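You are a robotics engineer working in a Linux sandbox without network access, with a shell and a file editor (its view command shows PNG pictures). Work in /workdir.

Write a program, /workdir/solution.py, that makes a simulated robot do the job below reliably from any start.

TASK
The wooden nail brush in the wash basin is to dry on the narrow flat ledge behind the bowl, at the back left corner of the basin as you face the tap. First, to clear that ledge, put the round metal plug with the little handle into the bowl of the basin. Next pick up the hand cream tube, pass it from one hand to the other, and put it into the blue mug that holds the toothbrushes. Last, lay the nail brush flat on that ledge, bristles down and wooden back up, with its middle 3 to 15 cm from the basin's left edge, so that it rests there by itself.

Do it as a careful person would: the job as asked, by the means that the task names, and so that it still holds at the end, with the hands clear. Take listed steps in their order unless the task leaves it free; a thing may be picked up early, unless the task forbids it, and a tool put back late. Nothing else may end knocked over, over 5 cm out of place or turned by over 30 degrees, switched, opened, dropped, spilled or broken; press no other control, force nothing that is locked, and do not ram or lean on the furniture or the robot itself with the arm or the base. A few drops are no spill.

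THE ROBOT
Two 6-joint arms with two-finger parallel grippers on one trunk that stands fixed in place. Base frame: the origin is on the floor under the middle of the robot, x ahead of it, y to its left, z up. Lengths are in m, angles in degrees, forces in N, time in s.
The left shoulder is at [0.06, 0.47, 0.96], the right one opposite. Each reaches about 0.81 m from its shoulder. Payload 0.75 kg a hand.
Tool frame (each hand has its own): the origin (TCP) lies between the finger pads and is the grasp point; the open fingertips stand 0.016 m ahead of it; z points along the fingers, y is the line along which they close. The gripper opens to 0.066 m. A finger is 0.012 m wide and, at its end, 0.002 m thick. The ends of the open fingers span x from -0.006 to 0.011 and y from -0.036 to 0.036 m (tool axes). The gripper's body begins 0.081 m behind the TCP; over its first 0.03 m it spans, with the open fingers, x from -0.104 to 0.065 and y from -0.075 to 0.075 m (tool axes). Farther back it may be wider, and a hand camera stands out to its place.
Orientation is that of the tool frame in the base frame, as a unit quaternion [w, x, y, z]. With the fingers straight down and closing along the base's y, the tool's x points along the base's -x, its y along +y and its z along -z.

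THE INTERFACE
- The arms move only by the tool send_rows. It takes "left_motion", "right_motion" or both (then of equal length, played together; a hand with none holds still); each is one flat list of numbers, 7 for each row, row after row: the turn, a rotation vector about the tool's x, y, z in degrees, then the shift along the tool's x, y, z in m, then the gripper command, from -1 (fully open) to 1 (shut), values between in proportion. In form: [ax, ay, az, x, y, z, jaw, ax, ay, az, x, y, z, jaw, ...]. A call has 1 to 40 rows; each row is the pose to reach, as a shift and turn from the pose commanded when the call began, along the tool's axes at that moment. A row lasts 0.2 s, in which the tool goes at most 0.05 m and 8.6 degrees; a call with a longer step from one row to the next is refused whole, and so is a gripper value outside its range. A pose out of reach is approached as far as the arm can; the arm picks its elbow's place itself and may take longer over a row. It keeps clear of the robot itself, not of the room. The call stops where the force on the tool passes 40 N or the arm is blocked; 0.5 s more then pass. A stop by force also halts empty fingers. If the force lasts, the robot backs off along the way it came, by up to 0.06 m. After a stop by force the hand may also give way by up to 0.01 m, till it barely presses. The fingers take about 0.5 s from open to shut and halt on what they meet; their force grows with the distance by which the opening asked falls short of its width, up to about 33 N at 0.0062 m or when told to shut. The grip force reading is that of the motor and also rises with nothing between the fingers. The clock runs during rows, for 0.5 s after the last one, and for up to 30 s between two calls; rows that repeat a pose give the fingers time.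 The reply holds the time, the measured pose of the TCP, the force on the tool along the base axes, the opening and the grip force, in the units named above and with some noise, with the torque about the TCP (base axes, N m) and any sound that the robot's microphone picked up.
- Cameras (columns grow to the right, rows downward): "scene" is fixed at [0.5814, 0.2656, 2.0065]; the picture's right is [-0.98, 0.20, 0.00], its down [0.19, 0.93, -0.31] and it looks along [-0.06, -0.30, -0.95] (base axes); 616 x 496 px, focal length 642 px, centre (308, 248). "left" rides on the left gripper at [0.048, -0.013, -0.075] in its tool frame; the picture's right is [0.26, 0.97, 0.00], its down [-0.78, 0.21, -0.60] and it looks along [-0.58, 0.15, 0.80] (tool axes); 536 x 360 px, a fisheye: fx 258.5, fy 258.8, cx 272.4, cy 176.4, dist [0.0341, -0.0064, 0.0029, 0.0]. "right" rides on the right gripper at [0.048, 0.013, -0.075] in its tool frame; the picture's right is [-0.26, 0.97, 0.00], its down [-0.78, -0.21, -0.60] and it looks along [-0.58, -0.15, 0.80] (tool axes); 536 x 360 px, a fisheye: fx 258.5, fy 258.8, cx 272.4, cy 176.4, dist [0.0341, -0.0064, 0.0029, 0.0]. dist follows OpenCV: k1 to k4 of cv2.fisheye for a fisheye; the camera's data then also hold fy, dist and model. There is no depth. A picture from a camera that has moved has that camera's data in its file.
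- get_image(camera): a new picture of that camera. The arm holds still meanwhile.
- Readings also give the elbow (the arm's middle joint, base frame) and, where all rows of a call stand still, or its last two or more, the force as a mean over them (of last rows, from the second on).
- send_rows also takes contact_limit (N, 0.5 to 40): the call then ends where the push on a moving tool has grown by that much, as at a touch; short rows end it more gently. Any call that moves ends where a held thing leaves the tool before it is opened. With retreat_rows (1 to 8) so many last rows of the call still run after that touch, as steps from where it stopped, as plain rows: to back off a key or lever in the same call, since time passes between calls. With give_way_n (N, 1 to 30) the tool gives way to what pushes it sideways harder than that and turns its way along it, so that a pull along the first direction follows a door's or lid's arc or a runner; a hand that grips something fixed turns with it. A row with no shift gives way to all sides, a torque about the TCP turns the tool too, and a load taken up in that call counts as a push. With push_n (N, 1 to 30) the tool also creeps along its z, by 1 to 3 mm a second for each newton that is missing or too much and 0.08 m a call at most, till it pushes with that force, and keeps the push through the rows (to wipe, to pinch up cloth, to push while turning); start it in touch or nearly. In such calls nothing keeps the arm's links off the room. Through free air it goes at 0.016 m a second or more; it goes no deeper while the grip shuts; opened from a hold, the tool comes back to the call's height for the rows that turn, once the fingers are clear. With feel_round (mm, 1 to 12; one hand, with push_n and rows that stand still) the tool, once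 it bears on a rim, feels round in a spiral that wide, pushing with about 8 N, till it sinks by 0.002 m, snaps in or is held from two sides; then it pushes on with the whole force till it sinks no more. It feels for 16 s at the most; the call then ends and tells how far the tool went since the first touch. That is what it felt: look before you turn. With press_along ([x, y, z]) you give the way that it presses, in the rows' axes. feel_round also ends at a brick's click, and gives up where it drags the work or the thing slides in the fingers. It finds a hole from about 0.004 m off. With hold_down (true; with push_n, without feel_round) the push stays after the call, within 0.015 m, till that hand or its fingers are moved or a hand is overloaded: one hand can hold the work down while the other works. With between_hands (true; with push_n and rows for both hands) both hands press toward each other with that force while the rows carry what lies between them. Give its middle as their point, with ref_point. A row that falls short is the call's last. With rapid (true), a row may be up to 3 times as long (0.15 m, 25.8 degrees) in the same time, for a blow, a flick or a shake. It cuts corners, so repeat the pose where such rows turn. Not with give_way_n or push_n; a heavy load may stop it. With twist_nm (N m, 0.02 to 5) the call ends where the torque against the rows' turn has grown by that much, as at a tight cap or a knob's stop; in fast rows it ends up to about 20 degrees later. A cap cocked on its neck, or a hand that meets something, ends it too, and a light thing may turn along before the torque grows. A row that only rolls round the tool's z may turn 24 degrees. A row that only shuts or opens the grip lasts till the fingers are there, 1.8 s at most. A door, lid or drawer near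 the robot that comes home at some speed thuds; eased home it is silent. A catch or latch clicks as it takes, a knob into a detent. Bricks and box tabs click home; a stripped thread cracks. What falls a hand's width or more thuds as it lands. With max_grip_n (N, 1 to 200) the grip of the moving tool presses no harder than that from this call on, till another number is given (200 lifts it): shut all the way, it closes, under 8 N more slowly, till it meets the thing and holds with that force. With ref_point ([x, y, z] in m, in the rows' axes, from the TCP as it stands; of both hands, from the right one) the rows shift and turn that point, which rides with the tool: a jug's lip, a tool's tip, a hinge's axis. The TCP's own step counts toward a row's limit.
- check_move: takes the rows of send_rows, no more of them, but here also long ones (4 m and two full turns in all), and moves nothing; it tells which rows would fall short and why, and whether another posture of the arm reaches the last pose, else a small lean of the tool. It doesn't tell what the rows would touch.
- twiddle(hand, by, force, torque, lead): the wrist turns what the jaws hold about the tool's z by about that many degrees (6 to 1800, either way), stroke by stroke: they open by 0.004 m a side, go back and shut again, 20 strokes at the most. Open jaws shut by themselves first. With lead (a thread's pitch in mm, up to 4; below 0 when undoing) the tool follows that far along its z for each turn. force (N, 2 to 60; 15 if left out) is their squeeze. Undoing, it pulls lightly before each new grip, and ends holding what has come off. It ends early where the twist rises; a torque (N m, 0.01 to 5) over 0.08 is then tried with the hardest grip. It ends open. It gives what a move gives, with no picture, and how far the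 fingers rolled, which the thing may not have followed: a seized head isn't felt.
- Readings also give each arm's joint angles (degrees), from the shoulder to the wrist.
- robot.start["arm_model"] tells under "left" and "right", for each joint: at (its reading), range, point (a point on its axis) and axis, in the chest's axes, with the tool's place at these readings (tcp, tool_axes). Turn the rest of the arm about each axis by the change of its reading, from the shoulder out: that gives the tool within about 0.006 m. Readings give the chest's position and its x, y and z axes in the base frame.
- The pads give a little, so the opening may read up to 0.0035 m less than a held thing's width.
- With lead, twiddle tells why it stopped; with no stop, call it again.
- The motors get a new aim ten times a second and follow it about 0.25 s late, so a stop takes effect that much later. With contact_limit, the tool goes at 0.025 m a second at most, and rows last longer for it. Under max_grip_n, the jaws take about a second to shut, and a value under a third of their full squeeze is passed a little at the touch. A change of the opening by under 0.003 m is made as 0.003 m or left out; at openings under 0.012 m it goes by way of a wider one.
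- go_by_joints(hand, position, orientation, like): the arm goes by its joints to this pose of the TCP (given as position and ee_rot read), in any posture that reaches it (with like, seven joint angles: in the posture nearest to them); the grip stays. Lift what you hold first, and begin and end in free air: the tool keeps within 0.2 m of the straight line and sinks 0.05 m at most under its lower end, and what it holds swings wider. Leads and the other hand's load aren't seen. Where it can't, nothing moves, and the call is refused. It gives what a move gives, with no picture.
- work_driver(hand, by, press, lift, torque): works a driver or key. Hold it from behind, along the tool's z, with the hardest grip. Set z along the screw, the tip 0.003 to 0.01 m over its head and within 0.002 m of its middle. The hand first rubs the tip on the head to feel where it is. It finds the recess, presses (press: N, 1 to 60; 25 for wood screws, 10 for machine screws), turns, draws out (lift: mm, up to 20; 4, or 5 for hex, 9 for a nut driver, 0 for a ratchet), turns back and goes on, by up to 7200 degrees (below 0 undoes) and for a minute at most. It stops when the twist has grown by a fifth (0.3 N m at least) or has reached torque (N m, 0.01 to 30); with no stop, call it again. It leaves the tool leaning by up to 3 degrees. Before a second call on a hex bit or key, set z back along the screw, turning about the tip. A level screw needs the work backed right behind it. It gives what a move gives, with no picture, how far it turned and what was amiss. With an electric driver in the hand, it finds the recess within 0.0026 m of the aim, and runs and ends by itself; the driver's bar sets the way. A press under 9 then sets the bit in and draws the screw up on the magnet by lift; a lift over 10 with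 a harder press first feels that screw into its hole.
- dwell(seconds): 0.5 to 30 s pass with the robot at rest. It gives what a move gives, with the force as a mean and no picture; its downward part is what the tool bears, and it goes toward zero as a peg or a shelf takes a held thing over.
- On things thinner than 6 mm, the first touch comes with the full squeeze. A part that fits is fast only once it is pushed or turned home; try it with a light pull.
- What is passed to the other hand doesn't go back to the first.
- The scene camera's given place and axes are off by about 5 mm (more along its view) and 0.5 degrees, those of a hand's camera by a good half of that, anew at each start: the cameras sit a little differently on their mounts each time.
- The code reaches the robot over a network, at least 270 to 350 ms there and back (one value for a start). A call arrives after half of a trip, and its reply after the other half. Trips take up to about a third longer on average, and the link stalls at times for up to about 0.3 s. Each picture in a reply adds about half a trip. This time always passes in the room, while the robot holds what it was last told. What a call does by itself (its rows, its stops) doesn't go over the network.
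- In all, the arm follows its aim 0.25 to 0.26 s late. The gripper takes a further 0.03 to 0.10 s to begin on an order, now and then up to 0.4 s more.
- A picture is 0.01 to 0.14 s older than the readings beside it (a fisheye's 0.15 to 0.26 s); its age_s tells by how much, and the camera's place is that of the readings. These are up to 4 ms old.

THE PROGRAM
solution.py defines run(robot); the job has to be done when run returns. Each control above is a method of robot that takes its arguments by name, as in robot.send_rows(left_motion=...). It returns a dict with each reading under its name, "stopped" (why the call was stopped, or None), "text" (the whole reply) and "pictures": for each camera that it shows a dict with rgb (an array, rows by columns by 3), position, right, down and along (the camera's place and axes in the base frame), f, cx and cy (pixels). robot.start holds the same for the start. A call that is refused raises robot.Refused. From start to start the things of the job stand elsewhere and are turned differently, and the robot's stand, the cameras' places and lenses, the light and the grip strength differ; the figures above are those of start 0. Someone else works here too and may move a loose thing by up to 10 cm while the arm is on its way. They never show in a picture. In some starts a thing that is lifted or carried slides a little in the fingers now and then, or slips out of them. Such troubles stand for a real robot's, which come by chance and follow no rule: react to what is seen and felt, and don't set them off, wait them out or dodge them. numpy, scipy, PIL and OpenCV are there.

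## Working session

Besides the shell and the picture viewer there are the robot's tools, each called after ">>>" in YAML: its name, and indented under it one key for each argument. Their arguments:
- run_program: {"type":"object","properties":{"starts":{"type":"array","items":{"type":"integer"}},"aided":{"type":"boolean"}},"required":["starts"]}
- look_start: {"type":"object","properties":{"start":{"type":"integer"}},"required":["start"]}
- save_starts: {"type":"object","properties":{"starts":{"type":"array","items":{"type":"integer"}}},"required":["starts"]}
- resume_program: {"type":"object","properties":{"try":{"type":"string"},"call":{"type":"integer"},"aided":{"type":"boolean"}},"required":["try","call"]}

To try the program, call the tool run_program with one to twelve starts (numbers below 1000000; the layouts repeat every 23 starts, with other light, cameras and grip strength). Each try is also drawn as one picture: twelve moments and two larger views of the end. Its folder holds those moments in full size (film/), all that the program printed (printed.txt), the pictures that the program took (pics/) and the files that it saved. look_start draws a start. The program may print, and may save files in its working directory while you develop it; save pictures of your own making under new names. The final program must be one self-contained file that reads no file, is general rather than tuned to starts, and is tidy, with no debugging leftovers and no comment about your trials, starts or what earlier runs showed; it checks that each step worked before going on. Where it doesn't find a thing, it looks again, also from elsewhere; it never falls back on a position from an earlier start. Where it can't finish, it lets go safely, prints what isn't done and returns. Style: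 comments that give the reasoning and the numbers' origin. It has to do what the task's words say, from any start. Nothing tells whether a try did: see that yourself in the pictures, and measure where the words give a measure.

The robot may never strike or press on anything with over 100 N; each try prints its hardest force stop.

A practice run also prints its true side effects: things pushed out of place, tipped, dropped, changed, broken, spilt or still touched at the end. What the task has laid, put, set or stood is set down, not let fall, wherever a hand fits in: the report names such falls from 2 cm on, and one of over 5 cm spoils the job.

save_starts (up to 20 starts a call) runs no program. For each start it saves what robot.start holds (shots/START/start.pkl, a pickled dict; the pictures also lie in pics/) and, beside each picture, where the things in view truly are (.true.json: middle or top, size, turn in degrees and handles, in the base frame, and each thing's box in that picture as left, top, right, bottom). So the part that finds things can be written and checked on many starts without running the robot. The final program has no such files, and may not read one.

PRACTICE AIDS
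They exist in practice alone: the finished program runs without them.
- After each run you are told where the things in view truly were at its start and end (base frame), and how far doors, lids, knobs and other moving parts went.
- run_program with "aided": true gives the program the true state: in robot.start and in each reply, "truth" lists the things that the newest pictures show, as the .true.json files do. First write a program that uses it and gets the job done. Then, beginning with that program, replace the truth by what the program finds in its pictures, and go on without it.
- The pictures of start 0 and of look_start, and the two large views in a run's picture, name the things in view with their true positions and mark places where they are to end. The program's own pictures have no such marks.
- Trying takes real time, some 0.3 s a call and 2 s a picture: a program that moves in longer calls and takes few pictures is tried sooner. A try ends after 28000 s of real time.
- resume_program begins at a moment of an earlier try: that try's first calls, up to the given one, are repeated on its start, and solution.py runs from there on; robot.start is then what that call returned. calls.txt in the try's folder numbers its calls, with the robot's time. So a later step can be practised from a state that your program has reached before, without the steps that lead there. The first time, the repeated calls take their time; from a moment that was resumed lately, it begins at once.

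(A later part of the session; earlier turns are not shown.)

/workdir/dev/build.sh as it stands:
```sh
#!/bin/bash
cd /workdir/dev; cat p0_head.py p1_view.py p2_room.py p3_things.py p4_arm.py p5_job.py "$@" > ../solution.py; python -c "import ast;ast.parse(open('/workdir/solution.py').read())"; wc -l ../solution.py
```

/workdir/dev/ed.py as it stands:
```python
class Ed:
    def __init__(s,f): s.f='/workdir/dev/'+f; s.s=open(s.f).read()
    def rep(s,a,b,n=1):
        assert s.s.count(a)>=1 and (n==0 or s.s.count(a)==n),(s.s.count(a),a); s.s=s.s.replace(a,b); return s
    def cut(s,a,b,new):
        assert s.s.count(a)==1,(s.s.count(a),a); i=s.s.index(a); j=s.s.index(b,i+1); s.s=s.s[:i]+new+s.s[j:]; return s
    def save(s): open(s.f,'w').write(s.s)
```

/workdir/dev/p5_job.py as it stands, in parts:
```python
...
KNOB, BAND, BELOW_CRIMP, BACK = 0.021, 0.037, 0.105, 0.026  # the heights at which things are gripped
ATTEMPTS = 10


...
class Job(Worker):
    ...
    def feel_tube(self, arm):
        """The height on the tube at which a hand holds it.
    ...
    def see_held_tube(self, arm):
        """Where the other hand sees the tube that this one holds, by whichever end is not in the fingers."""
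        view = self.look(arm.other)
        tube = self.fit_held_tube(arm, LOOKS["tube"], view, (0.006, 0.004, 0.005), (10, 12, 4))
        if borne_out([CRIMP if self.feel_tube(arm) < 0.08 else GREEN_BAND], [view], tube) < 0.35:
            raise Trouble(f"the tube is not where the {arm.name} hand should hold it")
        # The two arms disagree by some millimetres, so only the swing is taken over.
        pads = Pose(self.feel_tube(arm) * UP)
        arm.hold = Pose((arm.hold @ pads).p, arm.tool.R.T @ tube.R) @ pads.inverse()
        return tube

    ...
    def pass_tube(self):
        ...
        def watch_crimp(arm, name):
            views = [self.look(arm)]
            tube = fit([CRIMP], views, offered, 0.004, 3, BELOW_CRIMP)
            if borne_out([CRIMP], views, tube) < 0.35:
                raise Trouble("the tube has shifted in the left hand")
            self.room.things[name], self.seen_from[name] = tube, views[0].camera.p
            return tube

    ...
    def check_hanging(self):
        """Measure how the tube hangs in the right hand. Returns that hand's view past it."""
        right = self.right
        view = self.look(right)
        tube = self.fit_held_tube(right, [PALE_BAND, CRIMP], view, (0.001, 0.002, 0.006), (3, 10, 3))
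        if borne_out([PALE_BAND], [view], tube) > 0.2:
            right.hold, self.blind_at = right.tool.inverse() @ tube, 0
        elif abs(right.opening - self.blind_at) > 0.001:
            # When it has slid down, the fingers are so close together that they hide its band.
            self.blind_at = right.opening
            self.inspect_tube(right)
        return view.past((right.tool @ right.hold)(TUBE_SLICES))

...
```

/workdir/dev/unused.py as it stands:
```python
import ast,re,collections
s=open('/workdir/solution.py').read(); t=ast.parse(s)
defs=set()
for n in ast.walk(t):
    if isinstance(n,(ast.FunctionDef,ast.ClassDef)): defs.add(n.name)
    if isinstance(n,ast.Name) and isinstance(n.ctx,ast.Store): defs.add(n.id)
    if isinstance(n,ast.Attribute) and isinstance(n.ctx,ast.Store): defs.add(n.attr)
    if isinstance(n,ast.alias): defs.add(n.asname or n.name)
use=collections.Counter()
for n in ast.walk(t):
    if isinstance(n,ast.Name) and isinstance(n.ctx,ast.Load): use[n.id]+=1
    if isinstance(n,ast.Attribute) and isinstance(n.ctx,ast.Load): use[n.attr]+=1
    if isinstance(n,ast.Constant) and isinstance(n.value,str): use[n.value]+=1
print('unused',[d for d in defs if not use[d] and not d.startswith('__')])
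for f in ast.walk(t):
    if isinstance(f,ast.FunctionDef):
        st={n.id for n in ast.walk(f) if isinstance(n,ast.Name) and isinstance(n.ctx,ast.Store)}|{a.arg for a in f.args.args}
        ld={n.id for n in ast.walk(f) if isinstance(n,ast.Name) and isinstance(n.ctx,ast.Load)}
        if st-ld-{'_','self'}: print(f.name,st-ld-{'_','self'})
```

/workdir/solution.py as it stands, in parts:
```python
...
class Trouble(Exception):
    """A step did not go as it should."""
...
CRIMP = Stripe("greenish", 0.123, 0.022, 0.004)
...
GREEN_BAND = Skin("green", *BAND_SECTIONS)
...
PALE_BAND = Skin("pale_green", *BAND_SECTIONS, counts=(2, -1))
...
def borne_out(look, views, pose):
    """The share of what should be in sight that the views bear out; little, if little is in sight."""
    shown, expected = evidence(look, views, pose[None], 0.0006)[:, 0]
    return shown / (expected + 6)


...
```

```bash
cd /workdir/dev; cat > e90.py <<'E'
from ed import Ed
Ed('p5_job.py').rep('''        if borne_out([CRIMP if self.feel_tube(arm) < 0.08 else GREEN_BAND], [view], tube) < 0.35:''','''        if borne_out([CRIMP if self.feel_tube(arm) < 0.08 else GREEN_BAND], [view], tube) < GLIMPSE:''').rep('''            if borne_out([CRIMP], views, tube) < 0.35:
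                raise Trouble("the tube has shifted''','''            if borne_out([CRIMP], views, tube) < GLIMPSE:
                raise Trouble("the tube has shifted''').rep('''        if borne_out([PALE_BAND], [view], tube) > 0.2:''','''        if borne_out([PALE_BAND], [view], tube) > GLIMPSE:''').rep('''ATTEMPTS = 10
''','''GLIMPSE = 0.2  # so little of a held tube's green will do: a sheen can whiten half of it, and nothing near is green
ATTEMPTS = 10
''').save()
E
python e90.py; ./build.sh; awk 'length>120' ../solution.py | head; python unused.py; grep -n GLIMPSE ../solution.py; mkdir -p bak9; cp p[0-5]_*.py bak9/; cp ../solution.py bak9/solution_029.py
```

```text
1866 ../solution.py
unused ['_']
evidence {'row'}
1405:GLIMPSE = 0.2  # so little of a held tube's green will do: a sheen can whiten half of it, and nothing near is green
1619:        if borne_out([CRIMP if self.feel_tube(arm) < 0.08 else GREEN_BAND], [view], tube) < GLIMPSE:
1657:            if borne_out([CRIMP], views, tube) < GLIMPSE:
1689:        if borne_out([PALE_BAND], [view], tube) > GLIMPSE:
```

>>> run_program:
  starts: [54,55,56,57,58,59,60,61,62,63,64,65]

```text
start 54: the program ran to its end; ended at 312 s after 124 calls; force stops 1, the hardest at 40 N; side effects: none; picture: runs/029_start54/film.png
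truly, at the start (base frame, m): plug middle [0.658, 0.202, 0.824], turned -178.0 degrees; wash basin top [0.467, -0.057, 0.706], turned -90.0 degrees; cream tube middle [0.661, 0.134, 0.874], turned 152.0 degrees; toothbrush mug middle [0.686, -0.272, 0.865], turned -90.0 degrees; nail brush middle [0.46, 0.03, 0.723], turned -90.0 degrees; basin ledge top [0.682, 0.153, 0.812], turned -90.0 degrees; basin tap middle [0.663, -0.057, 0.925], turned to -0.0 degrees (shut 0.0, open 28.0)
truly, at the end (base frame, m): plug middle [0.45, -0.073, 0.718], turned 111.0 degrees; wash basin top [0.467, -0.057, 0.706], turned -90.0 degrees; cream tube middle [0.682, -0.259, 0.878], turned -21.0 degrees; toothbrush mug middle [0.684, -0.276, 0.865], turned -87.0 degrees; nail brush middle [0.696, 0.151, 0.829], turned -29.0 degrees; basin ledge top [0.682, 0.153, 0.812], turned -90.0 degrees; hand towel loop middle [0.703, 0.326, 1.033], turned -90.0 degrees; toothbrush middle [0.677, -0.296, 0.903], turned -70.0 degrees; toothbrush middle [0.697, -0.294, 0.905], turned -86.0 degrees; basin tap middle [0.663, -0.057, 0.925], turned to -0.0 degrees (shut 0.0, open 28.0); hand towel middle [0.695, 0.326, 0.754], its own corners [[0.699, 0.326, 1.007], [0.739, 0.268, 0.745], [0.677, 0.355, 0.55], [0.739, 0.335, 0.66]], 10% lying open
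truly, parts that move: basin tap turns from 0 (shut) to 28 (open) degrees: -0 at the start, -0 to -0 on the way, -0 at the end; sea breeze hand soap pump slides from 0 (shut) to 12 (open) mm: -0 at the start, -0 to -0 on the way, -0 at the end; basin light switch turns from 0 (shut) to 7 (open) degrees: 7 at the start, 7 to 7 on the way, 7 at the end; pendant light switch turns from 0 (shut) to 7 (open) degrees: 7 at the start, 7 to 7 on the way, 7 at the end; extractor fan switch turns from 0 (shut) to 7 (open) degrees: -0 at the start, -0 to -0 on the way, -0 at the end
Trouble in moving the brush: the left arm was stopped: stopped in row 1 (left hand): the force on the tool passed its limit at 40 N (the readings are from after the stop); the commanded pose is now the measured one.
The job is done.

start 55: the program ran to its end; ended at 266 s after 99 calls; force stops 0; side effects: none; picture: runs/029_start55/film.png
truly, at the start (base frame, m): plug middle [0.696, 0.174, 0.824], turned 55.0 degrees; wash basin top [0.467, -0.057, 0.706], turned -90.0 degrees; cream tube middle [0.69, 0.102, 0.874], turned -100.0 degrees; toothbrush mug middle [0.686, -0.272, 0.865], turned -90.0 degrees; nail brush middle [0.46, 0.03, 0.723], turned -90.0 degrees; basin ledge top [0.682, 0.153, 0.812], turned -90.0 degrees; sea breeze hand soap pump middle [0.682, 0.031, 0.974], slid to -0.0 (shut 0.0, open 0.012); basin tap middle [0.663, -0.057, 0.925], turned to -0.0 degrees (shut 0.0, open 28.0); hand towel loop middle [0.703, 0.326, 1.033], turned -90.0 degrees
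truly, at the end (base frame, m): plug middle [0.416, -0.075, 0.718], turned -4.0 degrees; wash basin top [0.467, -0.057, 0.706], turned -90.0 degrees; cream tube middle [0.683, -0.253, 0.878], turned 155.0 degrees; toothbrush mug middle [0.686, -0.27, 0.865], turned -89.0 degrees; nail brush middle [0.665, 0.15, 0.829], turned -30.0 degrees; basin ledge top [0.682, 0.153, 0.812], turned -90.0 degrees; hand towel loop middle [0.703, 0.326, 1.033], turned -90.0 degrees; toothbrush middle [0.682, -0.291, 0.905], turned -89.0 degrees; toothbrush middle [0.699, -0.285, 0.901], turned -97.0 degrees; basin tap middle [0.663, -0.057, 0.925], turned to -0.0 degrees (shut 0.0, open 28.0); hand towel middle [0.695, 0.327, 0.754], its own corners [[0.699, 0.326, 1.007], [0.739, 0.268, 0.745], [0.677, 0.355, 0.55], [0.739, 0.335, 0.66]], 10% lying open
truly, parts that move: sea breeze hand soap pump slides from 0 (shut) to 12 (open) mm: -0 at the start, -0 to -0 on the way, -0 at the end; basin tap turns from 0 (shut) to 28 (open) degrees: -0 at the start, -0 to -0 on the way, -0 at the end; extractor fan switch turns from 0 (shut) to 7 (open) degrees: -0 at the start, -0 to -0 on the way, -0 at the end; basin light switch turns from 0 (shut) to 7 (open) degrees: 7 at the start, 7 to 7 on the way, 7 at the end; pendant light switch turns from 0 (shut) to 7 (open) degrees: 7 at the start, 7 to 7 on the way, 7 at the end
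The job is done.

start 56: the program ran to its end; ended at 248 s after 98 calls; force stops 0; side effects: none; picture: runs/029_start56/film.png
truly, at the start (base frame, m): plug middle [0.669, 0.278, 0.824], turned 162.0 degrees; wash basin top [0.467, 0.043, 0.706], turned -90.0 degrees; cream tube middle [0.709, 0.208, 0.874], turned -141.0 degrees; toothbrush mug middle [0.686, -0.172, 0.865], turned -90.0 degrees; nail brush middle [0.46, 0.13, 0.723], turned -90.0 degrees; basin ledge top [0.682, 0.253, 0.812], turned -90.0 degrees; basin tap middle [0.663, 0.043, 0.925], turned to -0.0 degrees (shut 0.0, open 28.0)
truly, at the end (base frame, m): plug middle [0.405, 0.022, 0.718], turned 58.0 degrees; wash basin top [0.467, 0.043, 0.706], turned -90.0 degrees; cream tube middle [0.678, -0.16, 0.878], turned -11.0 degrees; toothbrush mug middle [0.684, -0.176, 0.865], turned -87.0 degrees; nail brush middle [0.671, 0.23, 0.829], turned -40.0 degrees; basin ledge top [0.682, 0.253, 0.812], turned -90.0 degrees; hand towel loop middle [0.703, 0.426, 1.033], turned -90.0 degrees; toothbrush middle [0.672, -0.195, 0.905], turned -81.0 degrees; toothbrush middle [0.693, -0.191, 0.901], turned -100.0 degrees; sea breeze hand soap pump middle [0.682, 0.131, 0.974], slid to -0.0 (shut 0.0, open 0.012); hand towel middle [0.695, 0.426, 0.754], its own corners [[0.699, 0.426, 1.007], [0.739, 0.368, 0.745], [0.677, 0.455, 0.55], [0.739, 0.435, 0.66]], 10% lying open
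truly, parts that move: basin tap turns from 0 (shut) to 28 (open) degrees: -0 at the start, -0 to -0 on the way, -0 at the end; sea breeze hand soap pump slides from 0 (shut) to 12 (open) mm: -0 at the start, -0 to -0 on the way, -0 at the end; extractor fan switch turns from 0 (shut) to 7 (open) degrees: -0 at the start, -0 to -0 on the way, -0 at the end; basin light switch turns from 0 (shut) to 7 (open) degrees: 7 at the start, 7 to 7 on the way, 7 at the end; pendant light switch turns from 0 (shut) to 7 (open) degrees: 7 at the start, 7 to 7 on the way, 7 at the end
The job is done.

start 57: the program ran to its end; ended at 241 s after 87 calls; force stops 0; side effects: none; picture: runs/029_start57/film.png
truly, at the start (base frame, m): plug middle [0.669, 0.384, 0.824], turned 67.0 degrees; wash basin top [0.467, 0.143, 0.706], turned -90.0 degrees; cream tube middle [0.719, 0.307, 0.874], turned 89.0 degrees; toothbrush mug middle [0.686, -0.072, 0.865], turned -90.0 degrees; nail brush middle [0.46, 0.23, 0.723], turned -90.0 degrees; basin ledge top [0.682, 0.353, 0.812], turned -90.0 degrees; sea breeze hand soap pump middle [0.682, 0.231, 0.974], slid to -0.0 (shut 0.0, open 0.012)
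truly, at the end (base frame, m): plug middle [0.431, 0.105, 0.718], turned -25.0 degrees; wash basin top [0.467, 0.143, 0.706], turned -90.0 degrees; cream tube middle [0.677, -0.061, 0.878], turned 5.0 degrees; toothbrush mug middle [0.683, -0.076, 0.865], turned -86.0 degrees; nail brush middle [0.676, 0.351, 0.829], turned -29.0 degrees; basin ledge top [0.682, 0.353, 0.812], turned -90.0 degrees; hand towel loop middle [0.703, 0.526, 1.033], turned -90.0 degrees; sea breeze hand soap pump middle [0.682, 0.231, 0.974], slid to -0.0 (shut 0.0, open 0.012); soap dispenser middle [0.688, 0.231, 0.879], turned -90.0 degrees; toothbrush middle [0.676, -0.096, 0.904], turned -66.0 degrees; basin tap middle [0.663, 0.143, 0.925], turned to -0.0 degrees (shut 0.0, open 28.0); extractor fan switch middle [0.729, 0.603, 1.14], turned to -0.0 degrees (shut 0.0, open 7.0); toothbrush middle [0.698, -0.088, 0.901], turned -89.0 degrees; hand towel middle [0.695, 0.527, 0.754], its own corners [[0.699, 0.526, 1.007], [0.739, 0.468, 0.745], [0.677, 0.555, 0.55], [0.739, 0.535, 0.66]], 10% lying open
truly, parts that move: sea breeze hand soap pump slides from 0 (shut) to 12 (open) mm: -0 at the start, -0 to -0 on the way, -0 at the end; basin tap turns from 0 (shut) to 28 (open) degrees: -0 at the start, -0 to -0 on the way, -0 at the end; extractor fan switch turns from 0 (shut) to 7 (open) degrees: -0 at the start, -0 to -0 on the way, -0 at the end; basin light switch turns from 0 (shut) to 7 (open) degrees: 7 at the start, 7 to 7 on the way, 7 at the end
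The job is done.

start 58: the program ran to its end; ended at 305 s after 111 calls; force stops 0; side effects: none; picture: runs/029_start58/film.png
truly, at the start (base frame, m): plug middle [0.708, 0.175, 0.824], turned 108.0 degrees; wash basin top [0.467, -0.057, 0.706], turned -90.0 degrees; cream tube middle [0.638, 0.127, 0.874], turned 158.0 degrees; toothbrush mug middle [0.686, -0.272, 0.865], turned -90.0 degrees; nail brush middle [0.46, 0.03, 0.723], turned -90.0 degrees; basin ledge top [0.682, 0.153, 0.812], turned -90.0 degrees; basin tap middle [0.663, -0.057, 0.925], turned to -0.0 degrees (shut 0.0, open 28.0)
truly, at the end (base frame, m): plug middle [0.449, -0.099, 0.718], turned 44.0 degrees; wash basin top [0.467, -0.057, 0.706], turned -90.0 degrees; cream tube middle [0.686, -0.254, 0.879], turned -33.0 degrees; toothbrush mug middle [0.686, -0.272, 0.865], turned -90.0 degrees; nail brush middle [0.677, 0.15, 0.829], turned -19.0 degrees; basin ledge top [0.682, 0.153, 0.812], turned -90.0 degrees; hand towel loop middle [0.703, 0.326, 1.033], turned -90.0 degrees; toothbrush middle [0.68, -0.292, 0.904], turned -77.0 degrees; extractor fan switch middle [0.729, 0.403, 1.14], turned to -0.0 degrees (shut 0.0, open 7.0); toothbrush middle [0.697, -0.291, 0.905], turned -88.0 degrees; basin tap middle [0.663, -0.057, 0.925], turned to -0.0 degrees (shut 0.0, open 28.0); hand towel middle [0.695, 0.327, 0.754], its own corners [[0.699, 0.326, 1.007], [0.739, 0.268, 0.745], [0.677, 0.355, 0.55], [0.739, 0.335, 0.66]], 10% lying open
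truly, parts that move: basin tap turns from 0 (shut) to 28 (open) degrees: -0 at the start, -0 to -0 on the way, -0 at the end; sea breeze hand soap pump slides from 0 (shut) to 12 (open) mm: -0 at the start, -0 to -0 on the way, -0 at the end; extractor fan switch turns from 0 (shut) to 7 (open) degrees: -0 at the start, -0 to -0 on the way, -0 at the end; pendant light switch turns from 0 (shut) to 7 (open) degrees: 7 at the start, 7 to 7 on the way, 7 at the end
Trouble in moving the plug: the tube had to be put aside first.
The job is done.

start 59: the program ran to its end; ended at 640 s after 200 calls; force stops 3, the hardest at 40 N; side effects: nail brush doesn't lie flat; picture: runs/029_start59/film.png
truly, at the start (base frame, m): plug middle [0.694, 0.262, 0.824], turned 5.0 degrees; wash basin top [0.467, -0.007, 0.706], turned -90.0 degrees; cream tube middle [0.689, 0.182, 0.874], turned 22.0 degrees; toothbrush mug middle [0.686, -0.222, 0.865], turned -90.0 degrees; nail brush middle [0.46, 0.08, 0.723], turned -90.0 degrees; basin ledge top [0.682, 0.203, 0.812], turned -90.0 degrees; basin tap middle [0.663, -0.007, 0.925], turned to -0.0 degrees (shut 0.0, open 28.0); sea breeze hand soap pump middle [0.682, 0.081, 0.974], slid to -0.0 (shut 0.0, open 0.012)
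truly, at the end (base frame, m): plug middle [0.554, 0.078, 0.718], turned -43.0 degrees; wash basin top [0.467, -0.007, 0.706], turned -90.0 degrees; cream tube middle [0.676, -0.212, 0.879], turned 161.0 degrees; toothbrush mug middle [0.685, -0.225, 0.865], turned -87.0 degrees; nail brush middle [0.478, 0.007, 0.751], turned -85.0 degrees; basin ledge top [0.682, 0.203, 0.812], turned -90.0 degrees; hand towel loop middle [0.703, 0.376, 1.033], turned -90.0 degrees; toothbrush middle [0.677, -0.245, 0.906], turned -93.0 degrees; toothbrush middle [0.693, -0.239, 0.899], turned -98.0 degrees; hand towel middle [0.695, 0.377, 0.754], its own corners [[0.699, 0.376, 1.007], [0.739, 0.318, 0.745], [0.677, 0.405, 0.55], [0.739, 0.385, 0.66]], 10% lying open
truly, parts that move: basin tap turns from 0 (shut) to 28 (open) degrees: -0 at the start, -0 to -0 on the way, -0 at the end; sea breeze hand soap pump slides from 0 (shut) to 12 (open) mm: -0 at the start, -0 to -0 on the way, -0 at the end; extractor fan switch turns from 0 (shut) to 7 (open) degrees: -0 at the start, -0 to -0 on the way, -0 at the end; basin light switch turns from 0 (shut) to 7 (open) degrees: 7 at the start, 7 to 7 on the way, 7 at the end; pendant light switch turns from 0 (shut) to 7 (open) degrees: 7 at the start, 7 to 7 on the way, 7 at the end
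Trouble in moving the brush: the left arm was stopped: stopped in row 4 (left hand): the force on the tool passed its limit at 40 N (the readings are from after the stop); the commanded pose is now the measured one.
Trouble in moving the brush: the left arm was stopped: stopped in row 8 (left hand): the force on the tool passed its limit at 40 N (the readings are from after the stop); the commanded pose is now the measured one.
Trouble in moving the brush: the left arm was stopped: stopped in row 5 (left hand): the force on the tool passed its limit at 40 N (the readings are from after the stop); the commanded pose is now the measured one.
Trouble in moving the brush: the brush does not lie as it seemed to.
Trouble in moving the brush: the left arm was stopped: stopped in row 5 (left hand): the arm was blocked; the commanded pose is now the measured one.
Trouble in moving the brush: the brush is no longer where it was.
Trouble in moving the brush: the left hand cannot get at the brush.
Trouble in moving the brush: the brush is no longer where it was.
Trouble in moving the brush: the brush does not lie as it seemed to.
Trouble in moving the brush: the brush does not lie as it seemed to.
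Not done: the brush was not seen to end flat on the ledge.

start 60: the program ran to its end; ended at 280 s after 98 calls; force stops 0; side effects: none; picture: runs/029_start60/film.png
truly, at the start (base frame, m): plug middle [0.639, 0.196, 0.824], turned 92.0 degrees; wash basin top [0.467, -0.057, 0.706], turned -90.0 degrees; cream tube middle [0.66, 0.135, 0.874], turned -100.0 degrees; toothbrush mug middle [0.686, -0.272, 0.865], turned -90.0 degrees; nail brush middle [0.46, 0.03, 0.723], turned -90.0 degrees; basin tap middle [0.663, -0.057, 0.925], turned to -0.0 degrees (shut 0.0, open 28.0); sea breeze hand soap pump middle [0.682, 0.031, 0.974], slid to -0.0 (shut 0.0, open 0.012)
truly, at the end (base frame, m): plug middle [0.408, -0.055, 0.718], turned 8.0 degrees; wash basin top [0.467, -0.057, 0.706], turned -90.0 degrees; cream tube middle [0.678, -0.26, 0.878], turned -21.0 degrees; toothbrush mug middle [0.683, -0.276, 0.865], turned -86.0 degrees; nail brush middle [0.673, 0.15, 0.829], turned -29.0 degrees; basin ledge top [0.682, 0.153, 0.812], turned -90.0 degrees; hand towel loop middle [0.703, 0.326, 1.033], turned -90.0 degrees; toothbrush middle [0.673, -0.296, 0.905], turned -78.0 degrees; toothbrush middle [0.694, -0.291, 0.901], turned -98.0 degrees; basin tap middle [0.663, -0.057, 0.925], turned to -0.0 degrees (shut 0.0, open 28.0); hand towel middle [0.695, 0.326, 0.754], its own corners [[0.699, 0.326, 1.007], [0.739, 0.268, 0.745], [0.677, 0.355, 0.55], [0.739, 0.335, 0.66]], 10% lying open
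truly, parts that move: basin tap turns from 0 (shut) to 28 (open) degrees: -0 at the start, -0 to -0 on the way, -0 at the end; sea breeze hand soap pump slides from 0 (shut) to 12 (open) mm: -0 at the start, -0 to -0 on the way, -0 at the end; pendant light switch turns from 0 (shut) to 7 (open) degrees: 7 at the start, 7 to 7 on the way, 7 at the end; extractor fan switch turns from 0 (shut) to 7 (open) degrees: -0 at the start, -0 to -0 on the way, -0 at the end
The job is done.

start 61: the program ran to its end; ended at 285 s after 107 calls; force stops 0; side effects: none; picture: runs/029_start61/film.png
truly, at the start (base frame, m): plug middle [0.648, 0.18, 0.824], turned 12.0 degrees; wash basin top [0.467, -0.057, 0.706], turned -90.0 degrees; cream tube middle [0.648, 0.103, 0.874], turned -1.0 degrees; toothbrush mug middle [0.686, -0.272, 0.865], turned -90.0 degrees; nail brush middle [0.46, 0.03, 0.723], turned -90.0 degrees; basin ledge top [0.682, 0.153, 0.812], turned -90.0 degrees; basin tap middle [0.663, -0.057, 0.925], turned to -0.0 degrees (shut 0.0, open 28.0); sea breeze hand soap pump middle [0.682, 0.031, 0.974], slid to -0.0 (shut 0.0, open 0.012)
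truly, at the end (base frame, m): plug middle [0.433, -0.127, 0.718], turned -89.0 degrees; wash basin top [0.467, -0.057, 0.706], turned -90.0 degrees; cream tube middle [0.685, -0.258, 0.878], turned 165.0 degrees; toothbrush mug middle [0.685, -0.274, 0.865], turned -88.0 degrees; nail brush middle [0.666, 0.152, 0.829], turned -21.0 degrees; basin ledge top [0.682, 0.153, 0.812], turned -90.0 degrees; hand towel loop middle [0.703, 0.326, 1.033], turned -90.0 degrees; toothbrush middle [0.674, -0.294, 0.905], turned -85.0 degrees; extractor fan switch middle [0.729, 0.403, 1.14], turned to -0.0 degrees (shut 0.0, open 7.0); toothbrush middle [0.694, -0.294, 0.904], turned -101.0 degrees; basin tap middle [0.663, -0.057, 0.925], turned to -0.0 degrees (shut 0.0, open 28.0)
truly, parts that move: basin tap turns from 0 (shut) to 28 (open) degrees: -0 at the start, -0 to -0 on the way, -0 at the end; sea breeze hand soap pump slides from 0 (shut) to 12 (open) mm: -0 at the start, -0 to -0 on the way, -0 at the end; extractor fan switch turns from 0 (shut) to 7 (open) degrees: -0 at the start, -0 to -0 on the way, -0 at the end; pendant light switch turns from 0 (shut) to 7 (open) degrees: 7 at the start, 7 to 7 on the way, 7 at the end
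Trouble in moving the plug: the plug slipped out of the left hand.
The job is done.

start 62: the program ran to its end; ended at 239 s after 89 calls; force stops 0; side effects: none; picture: runs/029_start62/film.png
truly, at the start (base frame, m): plug middle [0.636, 0.175, 0.824], turned 90.0 degrees; wash basin top [0.467, -0.057, 0.706], turned -90.0 degrees; cream tube middle [0.702, 0.199, 0.874], turned 75.0 degrees; toothbrush mug middle [0.686, -0.272, 0.865], turned -90.0 degrees; nail brush middle [0.46, 0.03, 0.723], turned -90.0 degrees; basin ledge top [0.682, 0.153, 0.812], turned -90.0 degrees; sea breeze hand soap pump middle [0.682, 0.031, 0.974], slid to -0.0 (shut 0.0, open 0.012); hand towel loop middle [0.703, 0.326, 1.033], turned -90.0 degrees; basin tap middle [0.663, -0.057, 0.925], turned to -0.0 degrees (shut 0.0, open 28.0)
truly, at the end (base frame, m): plug middle [0.424, -0.077, 0.718], turned 18.0 degrees; wash basin top [0.467, -0.057, 0.706], turned -90.0 degrees; cream tube middle [0.68, -0.257, 0.879], turned 156.0 degrees; toothbrush mug middle [0.686, -0.272, 0.865], turned -90.0 degrees; nail brush middle [0.67, 0.154, 0.829], turned -30.0 degrees; basin ledge top [0.682, 0.153, 0.812], turned -90.0 degrees; hand towel loop middle [0.703, 0.326, 1.033], turned -90.0 degrees; toothbrush middle [0.677, -0.292, 0.905], turned -88.0 degrees; toothbrush middle [0.694, -0.289, 0.902], turned -98.0 degrees; basin tap middle [0.663, -0.057, 0.925], turned to -0.0 degrees (shut 0.0, open 28.0); hand towel middle [0.695, 0.327, 0.754], its own corners [[0.699, 0.326, 1.007], [0.739, 0.268, 0.745], [0.677, 0.355, 0.55], [0.739, 0.335, 0.66]], 10% lying open
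truly, parts that move: sea breeze hand soap pump slides from 0 (shut) to 12 (open) mm: -0 at the start, -0 to -0 on the way, -0 at the end; basin tap turns from 0 (shut) to 28 (open) degrees: -0 at the start, -0 to -0 on the way, -0 at the end; extractor fan switch turns from 0 (shut) to 7 (open) degrees: -0 at the start, -0 to -0 on the way, -0 at the end; basin light switch turns from 0 (shut) to 7 (open) degrees: 7 at the start, 7 to 7 on the way, 7 at the end; pendant light switch turns from 0 (shut) to 7 (open) degrees: 7 at the start, 7 to 7 on the way, 7 at the end
The job is done.

start 63: the program ran to its end; ended at 224 s after 88 calls; force stops 0; side effects: none; picture: runs/029_start63/film.png
truly, at the start (base frame, m): plug middle [0.682, 0.198, 0.824], turned -90.0 degrees; wash basin top [0.467, -0.057, 0.706], turned -90.0 degrees; cream tube middle [0.677, 0.132, 0.874], turned 67.0 degrees; toothbrush mug middle [0.686, -0.272, 0.865], turned -90.0 degrees; nail brush middle [0.46, 0.03, 0.723], turned -90.0 degrees; basin ledge top [0.682, 0.153, 0.812], turned -90.0 degrees; basin tap middle [0.663, -0.057, 0.925], turned to -0.0 degrees (shut 0.0, open 28.0); sea breeze hand soap pump middle [0.682, 0.031, 0.974], slid to -0.0 (shut 0.0, open 0.012)
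truly, at the end (base frame, m): plug middle [0.492, -0.096, 0.718], turned -138.0 degrees; wash basin top [0.467, -0.057, 0.706], turned -90.0 degrees; cream tube middle [0.679, -0.258, 0.879], turned 152.0 degrees; toothbrush mug middle [0.684, -0.275, 0.865], turned -87.0 degrees; nail brush middle [0.677, 0.151, 0.829], turned -28.0 degrees; basin ledge top [0.682, 0.153, 0.812], turned -90.0 degrees; hand towel loop middle [0.703, 0.326, 1.033], turned -90.0 degrees; toothbrush middle [0.673, -0.294, 0.905], turned -86.0 degrees; toothbrush middle [0.693, -0.29, 0.9], turned -101.0 degrees; basin tap middle [0.663, -0.057, 0.925], turned to -0.0 degrees (shut 0.0, open 28.0); hand towel middle [0.695, 0.327, 0.754], its own corners [[0.699, 0.326, 1.007], [0.739, 0.268, 0.745], [0.677, 0.355, 0.55], [0.739, 0.335, 0.66]], 10% lying open
truly, parts that move: basin tap turns from 0 (shut) to 28 (open) degrees: -0 at the start, -0 to -0 on the way, -0 at the end; sea breeze hand soap pump slides from 0 (shut) to 12 (open) mm: -0 at the start, -0 to -0 on the way, -0 at the end; pendant light switch turns from 0 (shut) to 7 (open) degrees: 7 at the start, 7 to 7 on the way, 7 at the end; extractor fan switch turns from 0 (shut) to 7 (open) degrees: -0 at the start, -0 to -0 on the way, -0 at the end
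The job is done.

start 64: the program ran to its end; ended at 235 s after 94 calls; force stops 0; side effects: none; picture: runs/029_start64/film.png
truly, at the start (base frame, m): plug middle [0.633, 0.211, 0.824], turned 111.0 degrees; wash basin top [0.467, -0.057, 0.706], turned -90.0 degrees; cream tube middle [0.677, 0.12, 0.874], turned 24.0 degrees; toothbrush mug middle [0.686, -0.272, 0.865], turned -90.0 degrees; nail brush middle [0.46, 0.03, 0.723], turned -90.0 degrees; basin ledge top [0.682, 0.153, 0.812], turned -90.0 degrees; sea breeze hand soap pump middle [0.682, 0.031, 0.974], slid to -0.0 (shut 0.0, open 0.012); hand towel loop middle [0.703, 0.326, 1.033], turned -90.0 degrees; basin tap middle [0.663, -0.057, 0.925], turned to -0.0 degrees (shut 0.0, open 28.0)
truly, at the end (base frame, m): plug middle [0.526, 0.081, 0.718], turned 100.0 degrees; wash basin top [0.467, -0.057, 0.706], turned -90.0 degrees; cream tube middle [0.684, -0.256, 0.878], turned 153.0 degrees; toothbrush mug middle [0.685, -0.274, 0.865], turned -89.0 degrees; nail brush middle [0.671, 0.149, 0.829], turned -21.0 degrees; basin ledge top [0.682, 0.153, 0.812], turned -90.0 degrees; hand towel loop middle [0.703, 0.326, 1.033], turned -90.0 degrees; toothbrush middle [0.675, -0.293, 0.905], turned -83.0 degrees; toothbrush middle [0.694, -0.293, 0.904], turned -96.0 degrees; basin tap middle [0.663, -0.057, 0.925], turned to -0.0 degrees (shut 0.0, open 28.0); hand towel middle [0.695, 0.326, 0.754], its own corners [[0.699, 0.326, 1.007], [0.739, 0.268, 0.745], [0.677, 0.355, 0.55], [0.739, 0.335, 0.66]], 10% lying open
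truly, parts that move: sea breeze hand soap pump slides from 0 (shut) to 12 (open) mm: -0 at the start, -0 to -0 on the way, -0 at the end; basin tap turns from 0 (shut) to 28 (open) degrees: -0 at the start, -0 to -0 on the way, -0 at the end; extractor fan switch turns from 0 (shut) to 7 (open) degrees: -0 at the start, -0 to -0 on the way, -0 at the end; basin light switch turns from 0 (shut) to 7 (open) degrees: 7 at the start, 7 to 7 on the way, 7 at the end; pendant light switch turns from 0 (shut) to 7 (open) degrees: 7 at the start, 7 to 7 on the way, 7 at the end
The job is done.

start 65: the program ran to its end; ended at 219 s after 89 calls; force stops 0; side effects: none; picture: runs/029_start65/film.png
truly, at the start (base frame, m): plug middle [0.639, 0.189, 0.824], turned 97.0 degrees; wash basin top [0.467, -0.057, 0.706], turned -90.0 degrees; cream tube middle [0.709, 0.131, 0.874], turned -18.0 degrees; toothbrush mug middle [0.686, -0.272, 0.865], turned -90.0 degrees; nail brush middle [0.46, 0.03, 0.723], turned -90.0 degrees; basin ledge top [0.682, 0.153, 0.812], turned -90.0 degrees; basin tap middle [0.663, -0.057, 0.925], turned to -0.0 degrees (shut 0.0, open 28.0); sea breeze hand soap pump middle [0.682, 0.031, 0.974], slid to -0.0 (shut 0.0, open 0.012)
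truly, at the end (base frame, m): plug middle [0.53, 0.084, 0.718], turned 92.0 degrees; wash basin top [0.467, -0.057, 0.706], turned -90.0 degrees; cream tube middle [0.682, -0.257, 0.878], turned 150.0 degrees; toothbrush mug middle [0.682, -0.274, 0.865], turned -94.0 degrees; nail brush middle [0.678, 0.152, 0.829], turned -20.0 degrees; basin ledge top [0.682, 0.153, 0.812], turned -90.0 degrees; hand towel loop middle [0.703, 0.326, 1.033], turned -90.0 degrees; toothbrush middle [0.669, -0.292, 0.905], turned -94.0 degrees; toothbrush middle [0.689, -0.294, 0.903], turned -111.0 degrees; basin tap middle [0.663, -0.057, 0.925], turned to -0.0 degrees (shut 0.0, open 28.0); hand towel middle [0.695, 0.326, 0.754], its own corners [[0.699, 0.326, 1.007], [0.739, 0.268, 0.745], [0.677, 0.355, 0.55], [0.739, 0.335, 0.66]], 10% lying open
truly, parts that move: basin tap turns from 0 (shut) to 28 (open) degrees: -0 at the start, -0 to -0 on the way, -0 at the end; sea breeze hand soap pump slides from 0 (shut) to 12 (open) mm: -0 at the start, -0 to -0 on the way, -0 at the end; extractor fan switch turns from 0 (shut) to 7 (open) degrees: -0 at the start, -0 to -0 on the way, -0 at the end; basin light switch turns from 0 (shut) to 7 (open) degrees: 7 at the start, 7 to 7 on the way, 7 at the end; pendant light switch turns from 0 (shut) to 7 (open) degrees: 7 at the start, 7 to 7 on the way, 7 at the end
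The job is done.
```

View /workdir/runs/029_start59/film.png

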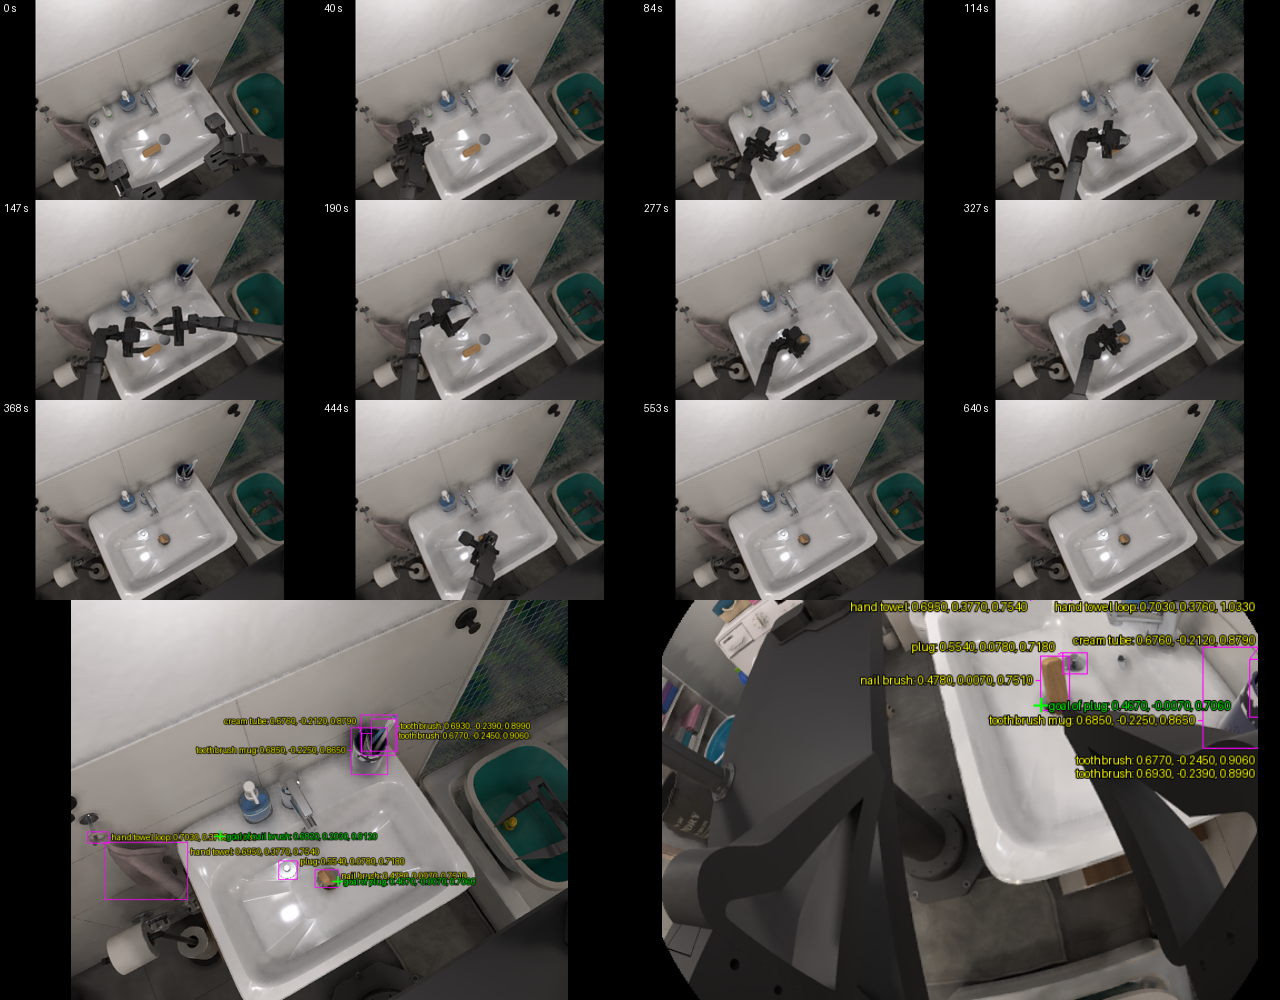

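```bash
cd /workdir; ls runs/029_start59/pics | grep png | tr '\n' ' '; echo; awk '{printf "%s:%s:%s ", $1,$2,substr($4,1,3)}' runs/029_start59/calls.txt; echo; ls runs/029_start54/pics | grep png | tr '\n' ' '; echo;  awk '{printf "%s:%s:%s ", $1,$2,substr($4,1,3)}' runs/029_start54/calls.txt
```

```text
000_left.png 000_right.png 000_scene.png 001_left.png 002_right.png 007_left.png 010_left.png 014_left.png 016_left.png 019_left.png 021_left.png 025_left.png 029_left.png 032_left.png 041_left.png 044_left.png 046_left.png 049_left.png 051_left.png 059_right.png 061_right.png 063_right.png 066_right.png 068_right.png 074_right.png 079_right.png 082_left.png 084_right.png 086_right.png 092_right.png 098_left.png 100_left.png 103_left.png 105_left.png 108_left.png 114_left.png 124_left.png 132_left.png 140_scene.png 142_left.png 147_scene.png 149_left.png 151_left.png 154_left.png 156_left.png 158_left.png 162_left.png 166_scene.png 167_scene.png 169_left.png 171_left.png 174_left.png 177_left.png 181_scene.png 184_left.png 186_left.png 190_left.png 193_scene.png 194_scene.png 196_left.png 198_left.png 204_right.png 210_left.png 212_scene.png 214_left.png 216_left.png 218_left.png 221_left.png 226_left.png 230_left.png 233_left.png 236_left.png 239_left.png 
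1:1.1:get 2:1.6:get 3:10.8:sen 4:16.9:sen 5:17.3:get 6:34.5:sen 7:34.9:get 8:36.6:sen 9:39.6:sen 10:39.9:get 11:42.8:sen 12:43.1:get 13:45.2:sen 14:45.6:get 15:48.8:sen 16:49.1:get 17:51.6:sen 18:53.6:sen 19:53.9:get 20:63.3:sen 21:66.2:sen 22:66.6:get 23:71.0:sen 24:71.4:get 25:73.6:sen 26:75.3:sen 27:76.7:sen 28:78.3:sen 29:81.0:sen 30:84.5:sen 31:84.8:get 32:90.2:sen 33:90.5:get 34:93.7:sen 35:94.1:get 36:96.3:sen 37:96.7:get 38:99.5:sen 39:99.8:get 40:102.5:sen 41:104.5:sen 42:114.0:sen 43:120.4:sen 44:120.7:get 45:123.0:sen 46:123.4:get 47:126.2:sen 48:126.5:get 49:128.4:sen 50:128.8:get 51:131.3:sen 52:131.7:get 53:133.8:sen 54:136.1:sen 55:138.4:sen 56:140.0:sen 57:140.4:get 58:146.8:sen 59:148.5:go_ 60:153.3:sen 61:153.7:get 62:157.4:sen 63:157.7:get 64:162.6:sen 65:163.0:get 66:165.3:sen 67:165.7:get 68:170.9:sen 69:173.2:sen 70:177.1:sen 71:177.5:get 72:182.9:sen 73:184.5:go_ 74:189.8:sen 75:193.6:sen 76:194.0:get 77:197.6:sen 78:198.0:get 79:200.5:sen 80:200.8:get 81:204.2:sen 82:204.5:get 83:207.4:sen 84:209.3:sen 85:209.7:get 86:219.7:sen 87:221.5:sen 88:223.3:sen 89:226.3:sen 90:226.7:get 91:230.3:sen 92:231.9:sen 93:233.4:sen 94:236.2:sen 95:237.8:sen 96:247.3:sen 97:253.2:sen 98:253.6:get 99:256.5:sen 100:258.1:sen 101:259.8:sen 102:261.5:sen 103:263.1:sen 104:266.7:sen 105:267.0:get 106:269.9:sen 107:271.4:sen 108:273.0:sen 109:274.7:sen 110:276.5:sen 111:280.0:sen 112:280.3:get 113:288.8:sen 114:289.1:get 115:298.1:sen 116:307.1:sen 117:308.4:sen 118:308.8:get 119:320.3:sen 120:320.7:get 121:323.9:sen 122:324.3:get 123:326.9:sen 124:327.3:get 125:331.0:sen 126:331.4:get 127:334.4:sen 128:334.7:get 129:338.6:sen 130:344.2:sen 131:344.5:get 132:361.4:sen 133:363.2:sen 134:363.6:get 135:367.7:get 136:377.6:sen 137:377.9:get 138:386.1:sen 139:386.5:get 140:398.0:sen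 141:398.4:get 142:400.8:sen 143:403.9:sen 144:404.3:get 145:414.7:sen 146:419.1:sen 147:419.4:get 148:432.7:sen 149:437.2:sen 150:437.5:get 151:440.8:sen 152:441.2:get 153:444.4:sen 154:453.2:sen 155:453.6:get 156:469.8:sen 157:470.1:get 158:474.5:get 159:483.9:sen 160:484.3:get 161:488.3:sen 162:488.7:get 163:501.5:sen 164:507.4:sen 165:509.0:go_ 166:510.8:sen 167:511.1:get 168:520.9:sen 169:522.5:go_ 170:528.0:sen 171:536.9:sen 172:537.3:get 173:553.0:sen 174:553.4:get 175:566.6:sen 176:567.0:get 177:570.7:sen 178:571.0:get 179:574.8:sen 180:575.2:get 181:579.1:sen 182:582.1:sen 183:582.5:get 184:584.8:sen 185:593.8:sen 186:594.9:sen 187:595.3:get 188:598.3:sen 189:607.3:sen 190:610.2:sen 191:610.5:get 192:612.8:sen 193:615.2:sen 194:615.5:get 195:619.3:sen 196:619.7:get 197:622.9:sen 198:625.6:sen 199:626.0:get 200:640.3:sen 
000_left.png 000_right.png 000_scene.png 001_left.png 002_right.png 007_left.png 010_left.png 012_left.png 015_left.png 017_left.png 020_left.png 022_left.png 026_left.png 031_left.png 040_left.png 043_left.png 045_left.png 048_left.png 050_left.png 057_right.png 060_right.png 062_right.png 065_right.png 067_right.png 073_right.png 078_right.png 081_right.png 083_right.png 088_right.png 095_left.png 097_left.png 100_left.png 103_left.png 105_left.png 107_left.png 111_left.png 115_left.png 117_left.png 119_left.png 131_scene.png 135_left.png 137_left.png 139_left.png 141_left.png 145_left.png 147_left.png 153_left.png 
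1:1.1:get 2:1.6:get 3:10.2:sen 4:18.7:sen 5:19.1:get 6:37.9:sen 7:38.2:get 8:41.0:sen 9:41.3:get 10:43.6:sen 11:43.9:get 12:46.7:sen 13:47.0:get 14:49.1:sen 15:49.4:get 16:51.4:sen 17:51.7:get 18:54.3:sen 19:55.9:sen 20:56.2:get 21:65.6:sen 22:71.2:sen 23:71.5:get 24:73.3:sen 25:75.0:sen 26:76.0:sen 27:77.3:sen 28:79.1:sen 29:82.6:sen 30:82.9:get 31:88.5:sen 32:88.9:get 33:91.7:sen 34:92.0:get 35:94.1:sen 36:94.5:get 37:97.3:sen 38:97.7:get 39:100.3:sen 40:102.2:sen 41:107.7:sen 42:113.3:sen 43:113.6:get 44:115.6:sen 45:116.0:get 46:118.5:sen 47:118.8:get 48:120.5:sen 49:120.8:get 50:123.1:sen 51:123.4:get 52:125.6:sen 53:127.4:sen 54:129.7:sen 55:131.3:sen 56:131.6:get 57:137.5:sen 58:139.1:go_ 59:144.0:sen 60:144.3:get 61:149.1:sen 62:149.4:get 63:151.7:sen 64:152.0:get 65:157.4:sen 66:159.2:sen 67:162.9:sen 68:163.2:get 69:168.4:sen 70:170.0:go_ 71:175.2:sen 72:178.6:sen 73:179.0:get 74:182.0:sen 75:182.3:get 76:185.1:sen 77:187.5:sen 78:187.8:get 79:191.1:sen 80:191.5:get 81:194.1:sen 82:194.4:get 83:198.0:sen 84:198.3:get 85:201.1:sen 86:203.0:sen 87:203.3:get 88:213.3:sen 89:214.9:sen 90:215.2:get 91:221.1:sen 92:221.5:get 93:225.0:sen 94:225.3:get 95:227.9:sen 96:229.1:sen 97:230.6:sen 98:231.8:sen 99:233.0:sen 100:234.1:sen 101:237.4:sen 102:246.3:sen 103:252.6:sen 104:252.9:get 105:268.9:sen 106:273.0:sen 107:273.3:get 108:276.3:sen 109:276.7:get 110:279.1:sen 111:279.4:get 112:282.7:sen 113:283.0:get 114:285.8:sen 115:287.6:sen 116:287.9:get 117:292.2:sen 118:292.6:get 119:295.1:sen 120:296.8:sen 121:298.6:sen 122:302.1:sen 123:302.4:get 124:311.7:sen 
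```

```bash
cd /workdir/dev; cat > sh.py <<'E'
import cv2,numpy as np,sys
run,cols,out=sys.argv[1],int(sys.argv[2]),sys.argv[3]
import glob
ims=[]
for n in sys.argv[4].split(','):
    f=sorted(glob.glob(f'/workdir/runs/{run}/pics/{int(n):03d}_*.png'))[0]
    im=cv2.imread(f); im=cv2.resize((255*(im/255.)**0.75).astype(np.uint8),(536,360)); cv2.putText(im,f.split('/')[-1],(3,14),0,0.5,(0,255,255)); ims.append(im)
while len(ims)%cols: ims.append(ims[0]*0)
cv2.imwrite(out,np.vstack([np.hstack(ims[i:i+cols]) for i in range(0,len(ims),cols)]))
E
python sh.py 029_start59 3 /tmp/a.png 100,105,108,114,124,132,140,142,147; python sh.py 029_start54 3 /tmp/b.png 107,111,115,117,119,131,135,145,147
```

```text
(no output)
```

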